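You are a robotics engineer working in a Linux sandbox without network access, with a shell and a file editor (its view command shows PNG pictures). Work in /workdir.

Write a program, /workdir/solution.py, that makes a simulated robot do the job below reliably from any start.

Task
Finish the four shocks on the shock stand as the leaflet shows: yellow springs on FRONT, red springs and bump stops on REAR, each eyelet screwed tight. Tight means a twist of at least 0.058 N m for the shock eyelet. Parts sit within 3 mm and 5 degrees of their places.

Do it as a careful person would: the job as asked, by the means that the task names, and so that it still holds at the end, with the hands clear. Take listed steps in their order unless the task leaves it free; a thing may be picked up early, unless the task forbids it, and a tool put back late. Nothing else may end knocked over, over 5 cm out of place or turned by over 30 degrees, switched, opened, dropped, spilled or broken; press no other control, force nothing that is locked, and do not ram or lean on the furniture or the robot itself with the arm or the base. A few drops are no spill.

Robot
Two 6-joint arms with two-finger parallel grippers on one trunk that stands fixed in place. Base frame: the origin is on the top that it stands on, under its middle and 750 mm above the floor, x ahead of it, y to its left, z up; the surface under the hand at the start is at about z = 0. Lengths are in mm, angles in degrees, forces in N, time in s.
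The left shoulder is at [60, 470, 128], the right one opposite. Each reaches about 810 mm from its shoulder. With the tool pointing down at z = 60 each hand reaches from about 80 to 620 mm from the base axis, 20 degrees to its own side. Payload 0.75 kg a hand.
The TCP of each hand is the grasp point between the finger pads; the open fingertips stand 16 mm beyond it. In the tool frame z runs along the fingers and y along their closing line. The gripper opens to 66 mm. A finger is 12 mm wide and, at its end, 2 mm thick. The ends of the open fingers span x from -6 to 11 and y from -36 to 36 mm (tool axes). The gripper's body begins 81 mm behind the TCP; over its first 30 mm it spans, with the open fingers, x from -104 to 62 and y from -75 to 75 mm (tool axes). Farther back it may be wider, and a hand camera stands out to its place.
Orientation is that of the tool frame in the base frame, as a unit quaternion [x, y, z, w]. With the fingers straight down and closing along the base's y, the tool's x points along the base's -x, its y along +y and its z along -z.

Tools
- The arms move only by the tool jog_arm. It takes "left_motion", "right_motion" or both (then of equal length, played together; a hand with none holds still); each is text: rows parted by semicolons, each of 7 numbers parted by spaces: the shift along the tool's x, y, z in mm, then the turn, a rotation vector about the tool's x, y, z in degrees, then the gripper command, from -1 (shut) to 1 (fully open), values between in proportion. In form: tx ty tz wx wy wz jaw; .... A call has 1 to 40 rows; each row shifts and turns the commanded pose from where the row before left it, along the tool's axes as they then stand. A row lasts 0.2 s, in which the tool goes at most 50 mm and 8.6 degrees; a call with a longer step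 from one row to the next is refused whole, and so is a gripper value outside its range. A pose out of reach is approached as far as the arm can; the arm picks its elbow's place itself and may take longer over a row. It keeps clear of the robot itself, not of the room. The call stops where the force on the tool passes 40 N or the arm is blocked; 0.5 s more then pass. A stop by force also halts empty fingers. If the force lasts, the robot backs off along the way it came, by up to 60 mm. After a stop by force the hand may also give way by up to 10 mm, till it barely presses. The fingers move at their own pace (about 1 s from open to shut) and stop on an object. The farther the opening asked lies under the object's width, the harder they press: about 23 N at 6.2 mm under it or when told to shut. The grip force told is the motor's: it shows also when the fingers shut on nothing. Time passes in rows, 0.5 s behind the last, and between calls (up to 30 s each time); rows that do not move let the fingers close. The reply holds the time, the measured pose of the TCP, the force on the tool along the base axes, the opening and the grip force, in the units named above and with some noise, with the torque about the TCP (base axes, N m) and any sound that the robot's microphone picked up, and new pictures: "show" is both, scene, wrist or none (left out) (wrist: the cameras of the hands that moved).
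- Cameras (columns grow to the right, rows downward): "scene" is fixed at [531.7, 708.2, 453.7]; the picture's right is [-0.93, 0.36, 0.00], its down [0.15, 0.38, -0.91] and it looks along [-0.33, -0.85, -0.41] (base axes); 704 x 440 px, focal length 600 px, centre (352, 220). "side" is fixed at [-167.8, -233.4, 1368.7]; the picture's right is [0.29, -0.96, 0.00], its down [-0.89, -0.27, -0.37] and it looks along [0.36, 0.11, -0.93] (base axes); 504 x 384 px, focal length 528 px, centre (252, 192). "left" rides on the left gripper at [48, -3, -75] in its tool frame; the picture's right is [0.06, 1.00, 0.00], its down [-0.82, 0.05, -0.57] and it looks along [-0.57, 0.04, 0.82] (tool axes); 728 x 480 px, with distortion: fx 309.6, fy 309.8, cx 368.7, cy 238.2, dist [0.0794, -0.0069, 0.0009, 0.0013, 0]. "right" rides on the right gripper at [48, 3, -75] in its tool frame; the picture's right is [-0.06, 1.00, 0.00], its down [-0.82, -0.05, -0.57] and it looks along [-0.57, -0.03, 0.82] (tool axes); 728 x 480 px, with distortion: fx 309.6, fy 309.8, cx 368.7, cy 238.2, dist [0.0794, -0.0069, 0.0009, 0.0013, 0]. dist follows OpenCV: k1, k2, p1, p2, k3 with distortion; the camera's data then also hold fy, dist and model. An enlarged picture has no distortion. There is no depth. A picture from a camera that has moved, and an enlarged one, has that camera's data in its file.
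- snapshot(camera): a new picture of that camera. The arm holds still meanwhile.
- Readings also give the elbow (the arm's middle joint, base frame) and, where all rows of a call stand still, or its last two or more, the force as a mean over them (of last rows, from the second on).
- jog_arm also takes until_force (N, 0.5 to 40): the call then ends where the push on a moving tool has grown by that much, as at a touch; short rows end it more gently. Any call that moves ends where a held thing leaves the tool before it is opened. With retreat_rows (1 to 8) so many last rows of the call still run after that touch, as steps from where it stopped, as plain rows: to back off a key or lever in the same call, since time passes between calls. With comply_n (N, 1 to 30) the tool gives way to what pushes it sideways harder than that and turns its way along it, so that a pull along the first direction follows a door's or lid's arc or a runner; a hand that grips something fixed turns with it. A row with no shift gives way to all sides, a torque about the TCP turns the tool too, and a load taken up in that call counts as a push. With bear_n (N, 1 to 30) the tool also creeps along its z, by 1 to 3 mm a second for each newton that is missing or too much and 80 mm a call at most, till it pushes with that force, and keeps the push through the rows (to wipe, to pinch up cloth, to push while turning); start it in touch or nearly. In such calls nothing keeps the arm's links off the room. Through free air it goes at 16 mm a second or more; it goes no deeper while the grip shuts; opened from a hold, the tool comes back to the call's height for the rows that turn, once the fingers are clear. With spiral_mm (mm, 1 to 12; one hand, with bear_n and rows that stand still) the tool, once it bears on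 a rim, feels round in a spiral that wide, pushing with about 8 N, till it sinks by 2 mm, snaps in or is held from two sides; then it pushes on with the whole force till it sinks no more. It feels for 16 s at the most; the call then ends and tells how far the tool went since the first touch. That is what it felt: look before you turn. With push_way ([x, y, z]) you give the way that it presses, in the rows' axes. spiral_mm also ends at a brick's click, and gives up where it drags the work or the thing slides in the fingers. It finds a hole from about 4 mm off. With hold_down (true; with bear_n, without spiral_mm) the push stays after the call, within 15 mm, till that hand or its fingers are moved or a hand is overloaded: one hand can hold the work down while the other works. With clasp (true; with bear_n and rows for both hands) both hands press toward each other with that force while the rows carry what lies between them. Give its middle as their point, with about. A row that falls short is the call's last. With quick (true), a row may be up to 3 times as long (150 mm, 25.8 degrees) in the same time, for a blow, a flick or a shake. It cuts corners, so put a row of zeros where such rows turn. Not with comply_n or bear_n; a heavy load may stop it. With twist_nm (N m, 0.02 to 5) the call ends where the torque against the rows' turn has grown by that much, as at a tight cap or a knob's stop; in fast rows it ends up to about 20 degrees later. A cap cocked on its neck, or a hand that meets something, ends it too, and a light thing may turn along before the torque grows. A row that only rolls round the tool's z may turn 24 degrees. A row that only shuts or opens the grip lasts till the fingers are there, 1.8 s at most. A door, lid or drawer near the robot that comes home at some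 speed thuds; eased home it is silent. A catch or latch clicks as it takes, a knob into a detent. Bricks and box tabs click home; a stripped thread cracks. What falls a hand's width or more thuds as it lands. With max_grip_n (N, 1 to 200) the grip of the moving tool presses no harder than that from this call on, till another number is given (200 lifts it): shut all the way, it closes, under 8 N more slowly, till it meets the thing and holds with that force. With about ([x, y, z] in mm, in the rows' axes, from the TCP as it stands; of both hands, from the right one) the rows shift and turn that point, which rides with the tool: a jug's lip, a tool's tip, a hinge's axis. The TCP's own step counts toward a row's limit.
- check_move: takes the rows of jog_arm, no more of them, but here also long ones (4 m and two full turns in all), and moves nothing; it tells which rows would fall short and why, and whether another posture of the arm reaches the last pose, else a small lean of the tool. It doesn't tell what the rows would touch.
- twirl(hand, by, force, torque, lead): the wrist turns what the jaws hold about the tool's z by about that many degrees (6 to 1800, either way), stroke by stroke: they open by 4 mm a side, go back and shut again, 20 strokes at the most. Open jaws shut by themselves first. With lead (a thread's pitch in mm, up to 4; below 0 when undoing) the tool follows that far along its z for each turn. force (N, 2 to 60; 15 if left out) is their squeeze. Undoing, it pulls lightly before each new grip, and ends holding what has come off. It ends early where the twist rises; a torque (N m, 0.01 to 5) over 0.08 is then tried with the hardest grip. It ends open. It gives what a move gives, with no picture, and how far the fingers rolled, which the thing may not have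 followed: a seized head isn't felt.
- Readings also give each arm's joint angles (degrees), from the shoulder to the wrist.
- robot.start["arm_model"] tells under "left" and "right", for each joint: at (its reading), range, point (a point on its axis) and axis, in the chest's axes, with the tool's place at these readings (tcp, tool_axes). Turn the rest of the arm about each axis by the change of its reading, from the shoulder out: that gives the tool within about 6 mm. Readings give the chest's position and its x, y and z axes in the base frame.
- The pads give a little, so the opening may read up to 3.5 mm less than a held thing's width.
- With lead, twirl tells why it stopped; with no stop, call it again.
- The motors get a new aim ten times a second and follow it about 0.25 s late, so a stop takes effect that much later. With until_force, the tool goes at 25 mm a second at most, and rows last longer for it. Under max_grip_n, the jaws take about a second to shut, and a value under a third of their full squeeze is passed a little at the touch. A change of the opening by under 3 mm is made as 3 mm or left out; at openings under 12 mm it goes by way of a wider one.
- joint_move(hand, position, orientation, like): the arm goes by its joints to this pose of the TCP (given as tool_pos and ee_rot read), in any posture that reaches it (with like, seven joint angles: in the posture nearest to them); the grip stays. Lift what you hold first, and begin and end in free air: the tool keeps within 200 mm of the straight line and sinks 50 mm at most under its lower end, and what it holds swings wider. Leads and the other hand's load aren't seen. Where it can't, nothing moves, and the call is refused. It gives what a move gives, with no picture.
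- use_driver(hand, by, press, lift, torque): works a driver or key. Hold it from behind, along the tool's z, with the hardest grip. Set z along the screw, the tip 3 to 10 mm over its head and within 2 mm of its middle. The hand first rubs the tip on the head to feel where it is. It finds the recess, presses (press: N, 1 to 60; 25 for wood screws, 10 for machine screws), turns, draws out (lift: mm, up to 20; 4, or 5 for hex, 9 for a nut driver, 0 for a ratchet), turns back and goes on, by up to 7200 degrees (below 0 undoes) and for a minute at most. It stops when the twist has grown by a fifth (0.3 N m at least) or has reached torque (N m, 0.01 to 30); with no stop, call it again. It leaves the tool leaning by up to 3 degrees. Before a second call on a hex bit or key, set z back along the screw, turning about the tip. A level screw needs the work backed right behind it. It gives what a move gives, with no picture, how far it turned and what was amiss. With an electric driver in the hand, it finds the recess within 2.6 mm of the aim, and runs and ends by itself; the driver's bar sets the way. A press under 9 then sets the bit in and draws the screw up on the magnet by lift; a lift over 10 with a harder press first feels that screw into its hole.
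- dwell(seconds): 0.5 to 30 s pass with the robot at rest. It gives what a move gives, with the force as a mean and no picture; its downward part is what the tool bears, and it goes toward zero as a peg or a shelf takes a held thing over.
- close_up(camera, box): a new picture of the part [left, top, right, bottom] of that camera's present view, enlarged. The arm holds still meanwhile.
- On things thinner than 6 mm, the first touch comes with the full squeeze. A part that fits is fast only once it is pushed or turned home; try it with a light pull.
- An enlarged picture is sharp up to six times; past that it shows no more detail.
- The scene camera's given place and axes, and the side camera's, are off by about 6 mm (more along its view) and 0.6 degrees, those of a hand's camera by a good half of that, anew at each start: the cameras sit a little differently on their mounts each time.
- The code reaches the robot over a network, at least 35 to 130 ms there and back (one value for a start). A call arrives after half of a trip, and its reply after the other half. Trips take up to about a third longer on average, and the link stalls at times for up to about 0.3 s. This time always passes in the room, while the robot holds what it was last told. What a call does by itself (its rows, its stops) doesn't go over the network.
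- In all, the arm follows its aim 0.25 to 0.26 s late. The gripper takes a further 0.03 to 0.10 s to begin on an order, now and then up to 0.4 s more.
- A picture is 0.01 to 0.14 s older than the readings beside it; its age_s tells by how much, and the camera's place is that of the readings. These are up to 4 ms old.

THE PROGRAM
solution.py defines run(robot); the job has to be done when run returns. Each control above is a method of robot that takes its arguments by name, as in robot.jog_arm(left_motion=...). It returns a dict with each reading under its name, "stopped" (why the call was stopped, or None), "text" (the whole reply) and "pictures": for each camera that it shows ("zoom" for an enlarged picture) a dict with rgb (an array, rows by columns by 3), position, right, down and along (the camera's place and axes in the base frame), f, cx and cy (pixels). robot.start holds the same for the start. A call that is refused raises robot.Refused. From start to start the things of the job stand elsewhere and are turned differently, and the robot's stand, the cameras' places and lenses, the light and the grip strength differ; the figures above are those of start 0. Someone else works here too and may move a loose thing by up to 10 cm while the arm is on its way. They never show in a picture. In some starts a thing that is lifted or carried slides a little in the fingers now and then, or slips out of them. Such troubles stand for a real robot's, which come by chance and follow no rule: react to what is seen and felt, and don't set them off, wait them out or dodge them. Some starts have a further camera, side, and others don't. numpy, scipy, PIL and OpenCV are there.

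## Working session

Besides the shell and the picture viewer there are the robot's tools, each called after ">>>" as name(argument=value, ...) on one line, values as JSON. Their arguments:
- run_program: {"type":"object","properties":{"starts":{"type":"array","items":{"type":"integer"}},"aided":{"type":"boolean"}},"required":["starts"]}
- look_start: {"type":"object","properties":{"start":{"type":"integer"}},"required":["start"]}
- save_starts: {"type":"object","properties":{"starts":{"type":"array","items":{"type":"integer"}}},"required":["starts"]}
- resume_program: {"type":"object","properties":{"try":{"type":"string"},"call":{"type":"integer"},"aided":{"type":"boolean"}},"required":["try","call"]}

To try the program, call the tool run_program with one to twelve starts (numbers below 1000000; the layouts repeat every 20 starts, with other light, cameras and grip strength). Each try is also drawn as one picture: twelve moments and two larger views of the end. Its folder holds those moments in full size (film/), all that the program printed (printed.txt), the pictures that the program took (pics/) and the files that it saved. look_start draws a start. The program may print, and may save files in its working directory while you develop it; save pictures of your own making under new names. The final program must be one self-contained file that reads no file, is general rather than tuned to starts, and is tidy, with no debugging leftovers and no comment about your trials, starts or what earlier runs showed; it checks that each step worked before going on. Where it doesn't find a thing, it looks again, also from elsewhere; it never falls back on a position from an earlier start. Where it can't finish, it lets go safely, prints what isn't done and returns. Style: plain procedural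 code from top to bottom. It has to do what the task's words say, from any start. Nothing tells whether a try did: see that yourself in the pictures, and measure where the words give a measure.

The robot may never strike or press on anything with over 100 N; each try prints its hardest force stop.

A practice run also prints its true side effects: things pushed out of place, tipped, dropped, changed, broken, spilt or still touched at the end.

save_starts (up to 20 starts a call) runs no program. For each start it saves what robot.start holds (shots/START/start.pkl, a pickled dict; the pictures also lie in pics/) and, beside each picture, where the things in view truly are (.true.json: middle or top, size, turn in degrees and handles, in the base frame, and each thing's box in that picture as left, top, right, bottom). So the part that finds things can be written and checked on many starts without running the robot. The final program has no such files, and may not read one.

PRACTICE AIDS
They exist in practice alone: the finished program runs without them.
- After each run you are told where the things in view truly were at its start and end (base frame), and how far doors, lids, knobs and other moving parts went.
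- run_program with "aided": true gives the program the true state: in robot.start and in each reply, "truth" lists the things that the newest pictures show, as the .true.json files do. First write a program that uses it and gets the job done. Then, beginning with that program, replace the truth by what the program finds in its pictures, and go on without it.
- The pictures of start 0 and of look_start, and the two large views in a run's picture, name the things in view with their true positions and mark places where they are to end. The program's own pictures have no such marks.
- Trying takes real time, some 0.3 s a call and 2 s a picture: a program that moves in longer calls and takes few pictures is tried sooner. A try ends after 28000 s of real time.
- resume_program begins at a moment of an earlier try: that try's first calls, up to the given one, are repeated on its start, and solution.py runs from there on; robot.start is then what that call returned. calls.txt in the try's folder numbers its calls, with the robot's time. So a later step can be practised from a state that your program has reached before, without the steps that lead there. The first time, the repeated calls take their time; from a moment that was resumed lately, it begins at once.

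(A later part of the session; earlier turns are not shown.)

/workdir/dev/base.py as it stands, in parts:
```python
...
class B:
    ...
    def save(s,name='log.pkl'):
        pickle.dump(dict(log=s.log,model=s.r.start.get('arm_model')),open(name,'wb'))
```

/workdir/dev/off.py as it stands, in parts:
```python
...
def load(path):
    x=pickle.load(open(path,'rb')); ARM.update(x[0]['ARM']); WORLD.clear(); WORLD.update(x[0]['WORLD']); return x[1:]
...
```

View /workdir/runs/055_start1025/film.png

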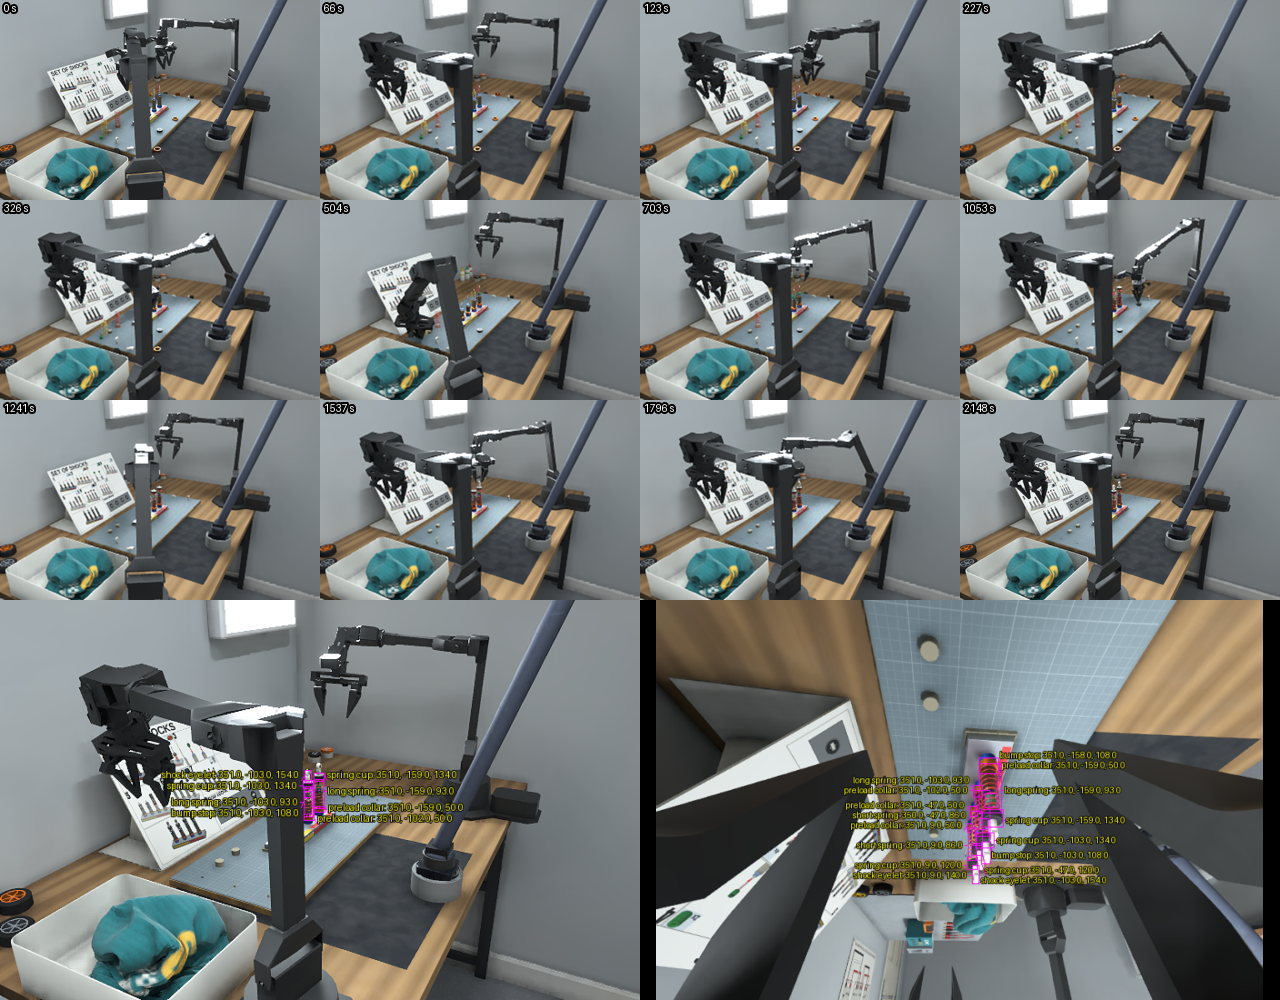

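View /workdir/runs/055_start1030/film.png

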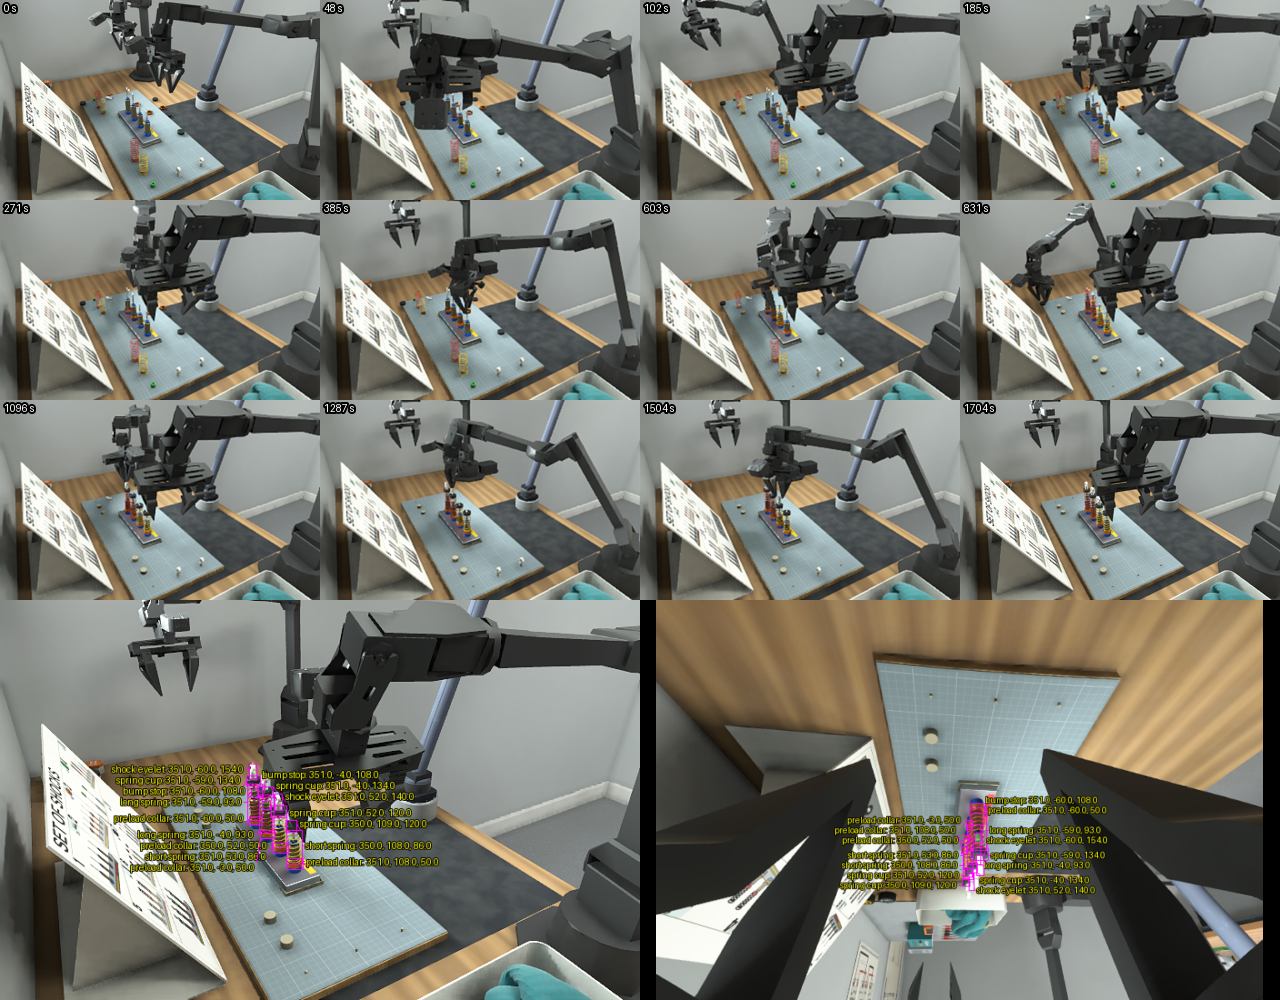

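```bash
cd /workdir && for d in runs/055_start*; do echo "== $d $(cmp $d/solution.py solution.py && echo same)"; cat $d/printed.txt | cut -c1-170; done
```

```text
== runs/055_start1024 same
The eyelet of the outer REAR shock is tight at 0.16 N m, its ring 2 degrees off the stand's line.
The eyelet of the inner REAR shock is tight at 0.17 N m, its ring 1 degrees off the stand's line.
The eyelet of the inner FRONT shock is tight at 0.19 N m, its ring 1 degrees off the stand's line.
The eyelet of the outer FRONT shock is tight at 0.18 N m, its ring 0 degrees off the stand's line.
All four shocks are finished.
== runs/055_start1025 same
The eyelet of the outer REAR shock is tight at 0.20 N m, its ring 2 degrees off the stand's line.
The eyelet of the inner REAR shock is tight at 0.22 N m, its ring 1 degrees off the stand's line.
The eyelet of the inner FRONT shock is tight at 0.19 N m, its ring 3 degrees off the stand's line.
The eyelet of the outer FRONT shock is tight at 0.14 N m, its ring 2 degrees off the stand's line.
All four shocks are finished.
== runs/055_start1026 same
Mishap: the collar is no longer where it was.
The eyelet of the outer REAR shock is tight at 0.22 N m, its ring 1 degrees off the stand's line.
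The eyelet of the inner REAR shock is tight at 0.17 N m, its ring 0 degrees off the stand's line.
The eyelet of the inner FRONT shock is tight at 0.19 N m, its ring 5 degrees off the stand's line.
The eyelet of the outer FRONT shock is tight at 0.15 N m, its ring 0 degrees off the stand's line.
All four shocks are finished.
== runs/055_start1027 same
The eyelet of the outer REAR shock is tight at 0.18 N m, its ring 6 degrees off the stand's line.
The eyelet of the inner REAR shock is tight at 0.15 N m, its ring 2 degrees off the stand's line.
The eyelet of the inner FRONT shock is tight at 0.19 N m, its ring 0 degrees off the stand's line.
The eyelet of the outer FRONT shock is tight at 0.14 N m, its ring 0 degrees off the stand's line.
All four shocks are finished.
== runs/055_start1028 same
The eyelet of the outer REAR shock is tight at 0.21 N m, its ring 0 degrees off the stand's line.
The eyelet of the inner REAR shock is tight at 0.19 N m, its ring 1 degrees off the stand's line.
The eyelet of the inner FRONT shock is tight at 0.17 N m, its ring 1 degrees off the stand's line.
The eyelet of the outer FRONT shock is tight at 0.19 N m, its ring 1 degrees off the stand's line.
All four shocks are finished.
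== runs/055_start1029 same
Mishap: the collar is no longer where it was.
The eyelet of the outer REAR shock is tight at 0.13 N m, its ring 2 degrees off the stand's line.
The eyelet of the inner REAR shock is tight at 0.18 N m, its ring 1 degrees off the stand's line.
The eyelet of the inner FRONT shock is tight at 0.17 N m, its ring 3 degrees off the stand's line.
The eyelet of the outer FRONT shock is tight at 0.17 N m, its ring 2 degrees off the stand's line.
All four shocks are finished.
== runs/055_start1030 same
The eyelet of the outer REAR shock is tight at 0.17 N m, its ring 1 degrees off the stand's line.
The eyelet of the inner REAR shock is tight at 0.19 N m, its ring 1 degrees off the stand's line.
The eyelet of the inner FRONT shock is tight at 0.14 N m, its ring 1 degrees off the stand's line.
The eyelet of the outer FRONT shock is tight at 0.14 N m, its ring 1 degrees off the stand's line.
All four shocks are finished.
== runs/055_start1031 same
The eyelet of the outer REAR shock is tight at 0.17 N m, its ring 1 degrees off the stand's line.
Mishap: the right arm was stopped: the pose is out of reach.
The eyelet of the inner REAR shock is tight at 0.18 N m, its ring 2 degrees off the stand's line.
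The eyelet of the inner FRONT shock is tight at 0.19 N m, its ring 3 degrees off the stand's line.
The eyelet of the outer FRONT shock is tight at 0.20 N m, its ring 3 degrees off the stand's line.
All four shocks are finished.
== runs/055_start1032 same
The eyelet of the outer REAR shock is tight at 0.18 N m, its ring 1 degrees off the stand's line.
The eyelet of the inner REAR shock is tight at 0.18 N m, its ring 3 degrees off the stand's line.
The eyelet of the inner FRONT shock is tight at 0.19 N m, its ring 0 degrees off the stand's line.
The eyelet of the outer FRONT shock is tight at 0.20 N m, its ring 1 degrees off the stand's line.
All four shocks are finished.
== runs/055_start1033 same
The eyelet of the outer REAR shock is tight at 0.13 N m, its ring 2 degrees off the stand's line.
The eyelet of the inner REAR shock is tight at 0.16 N m, its ring 1 degrees off the stand's line.
The eyelet of the inner FRONT shock is tight at 0.13 N m, its ring 0 degrees off the stand's line.
The eyelet of the outer FRONT shock is tight at 0.17 N m, its ring 2 degrees off the stand's line.
All four shocks are finished.
== runs/055_start1034 same
Mishap: the collar is no longer where it was.
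The eyelet of the outer REAR shock is tight at 0.18 N m, its ring 2 degrees off the stand's line.
Mishap: the fingers are not on the flats of the eyelet.
The eyelet of the inner REAR shock is tight at 0.18 N m, its ring 1 degrees off the stand's line.
The eyelet of the inner FRONT shock is tight at 0.14 N m, its ring 1 degrees off the stand's line.
The eyelet of the outer FRONT shock is tight at 0.19 N m, its ring 2 degrees off the stand's line.
All four shocks are finished.
== runs/055_start1035 same
The eyelet of the outer REAR shock is tight at 0.16 N m, its ring 0 degrees off the stand's line.
The eyelet of the inner REAR shock is tight at 0.13 N m, its ring 0 degrees off the stand's line.
The eyelet of the inner FRONT shock is tight at 0.13 N m, its ring 1 degrees off the stand's line.
The eyelet of the outer FRONT shock is tight at 0.16 N m, its ring 1 degrees off the stand's line.
All four shocks are finished.
```

```bash
cd /workdir && for s in 1025 1030; do tail -4 runs/055_start$s/calls.txt | cut -c1-260; ls runs/055_start$s/pics | tail -8; done
python3 - <<'E'
import glob, json
for s in (1025,1030):
    for cam in ('left','right'):
        fs=sorted(glob.glob(f'/workdir/runs/055_start{s}/pics/*{cam}*.json'))
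        fs=[f for f in fs if 'true' not in f]
        if fs:
            d=json.load(open(fs[-1])); print(s,cam,fs[-1].split('/')[-1],d.get('position'))
E
grep -n "def park" -A14 solution.py
```

```text
1078 2141.5 s snapshot
1079 2141.9 s close_up
1080 2145.9 s jog_arm
1081 2147.7 s jog_arm
941_right.json
941_right.png
942_zoom.json
942_zoom.png
943_left.json
943_left.png
944_zoom.json
944_zoom.png
900 1698.8 s snapshot
901 1699.2 s close_up
902 1702.3 s jog_arm
903 1704.2 s jog_arm
901_zoom.json
901_zoom.png
902_zoom.json
902_zoom.png
957_left.json
957_left.png
958_zoom.json
958_zoom.png
1025 left 943_left.json [409.8, 407.8, 311.2]
1025 right 941_right.json [379.8, -74.0, 262.9]
1030 left 957_left.json [411.3, 219.8, 280.1]
1030 right 684_right.json [410.6, -427.8, 309.4]
804:def park(hand):
805-    """Takes a hand out of the way, to where its camera looks along the board."""
806-    travel(hand, pose(downward(-SIDE[hand] * 98 * DEG, -18 * DEG), [415, SIDE[hand] * 345, 255]))
807-    ARM[hand]["opening"] = FULL_GAP if ARM[hand]["held"] is None else 0.0
808-    play(hand, [], 4)
809-    WORLD["working"] = None
810-
811-
812-def sight_pose(hand, point, yaw, pitch, distance):
813-    """The pose of the tool from which its camera has a point ahead, above the fingers."""
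814-    camera = pose(downward(yaw, pitch), [0, 0, 0]) @ camera_mount(hand)
815-    return pose(downward(yaw, pitch), point - apply(camera, unit(np.array([0, -0.12, 1])) * distance))
816-
817-
818-def sight_choices(hand, point, slant, earlier, leave_out):
```

```bash
cd /workdir && python3 - <<'E'
from PIL import Image, ImageDraw
import glob
rows=[]
for s in (1025,1030):
    fs=sorted(glob.glob(f'runs/055_start{s}/pics/*_zoom.png'), key=lambda f:int(f.split('/')[-1].split('_')[0]))[-3:]
    rows.append(fs)
W,H=430,400
sheet=Image.new('RGB',(W*3,H*2))
for r,fs in enumerate(rows):
    for c,f in enumerate(fs):
        im=Image.open(f).convert('RGB'); im.thumbnail((W,H)); ImageDraw.Draw(im).text((4,4),f[9:],fill=(255,255,0)); sheet.paste(im,(W*c,H*r))
sheet.save('v/last_zooms_055.png')
E
```

```text
(no output)
```

View /workdir/v/last_zooms_055.png

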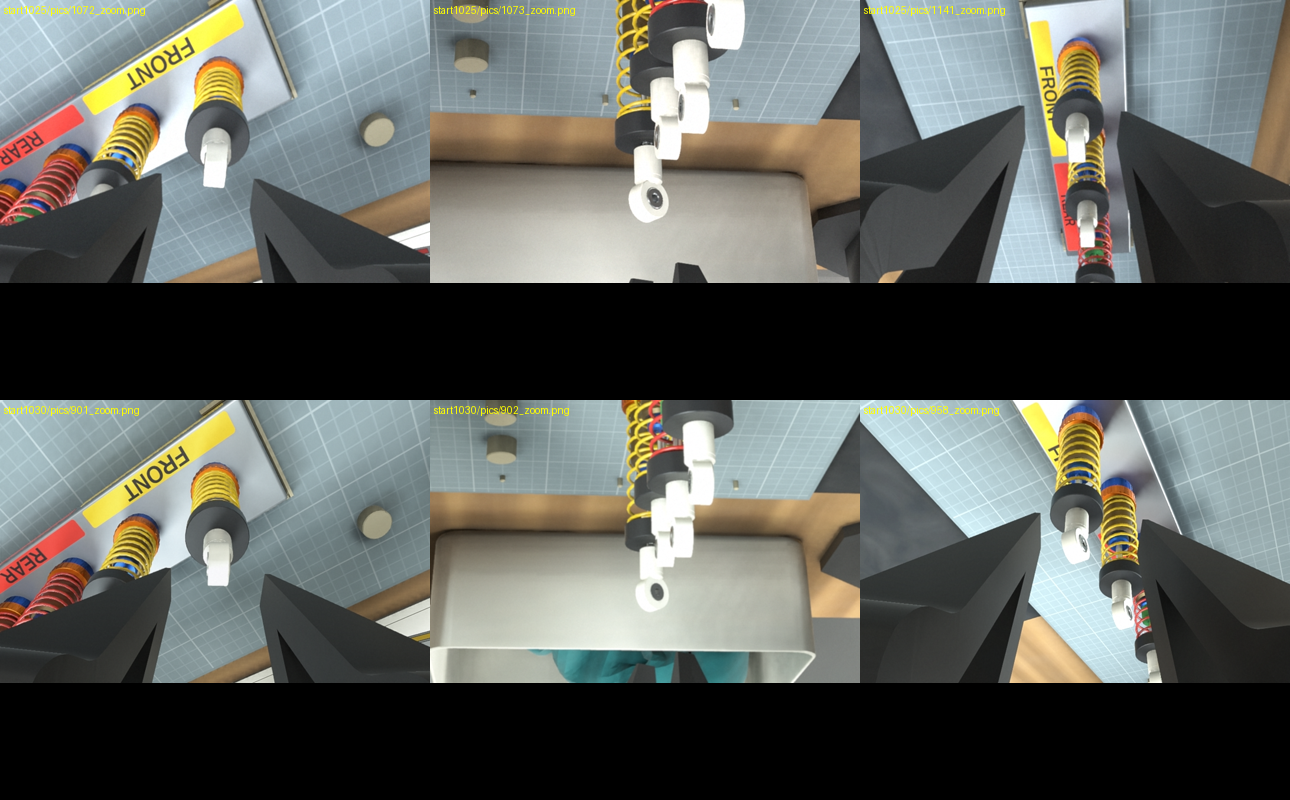

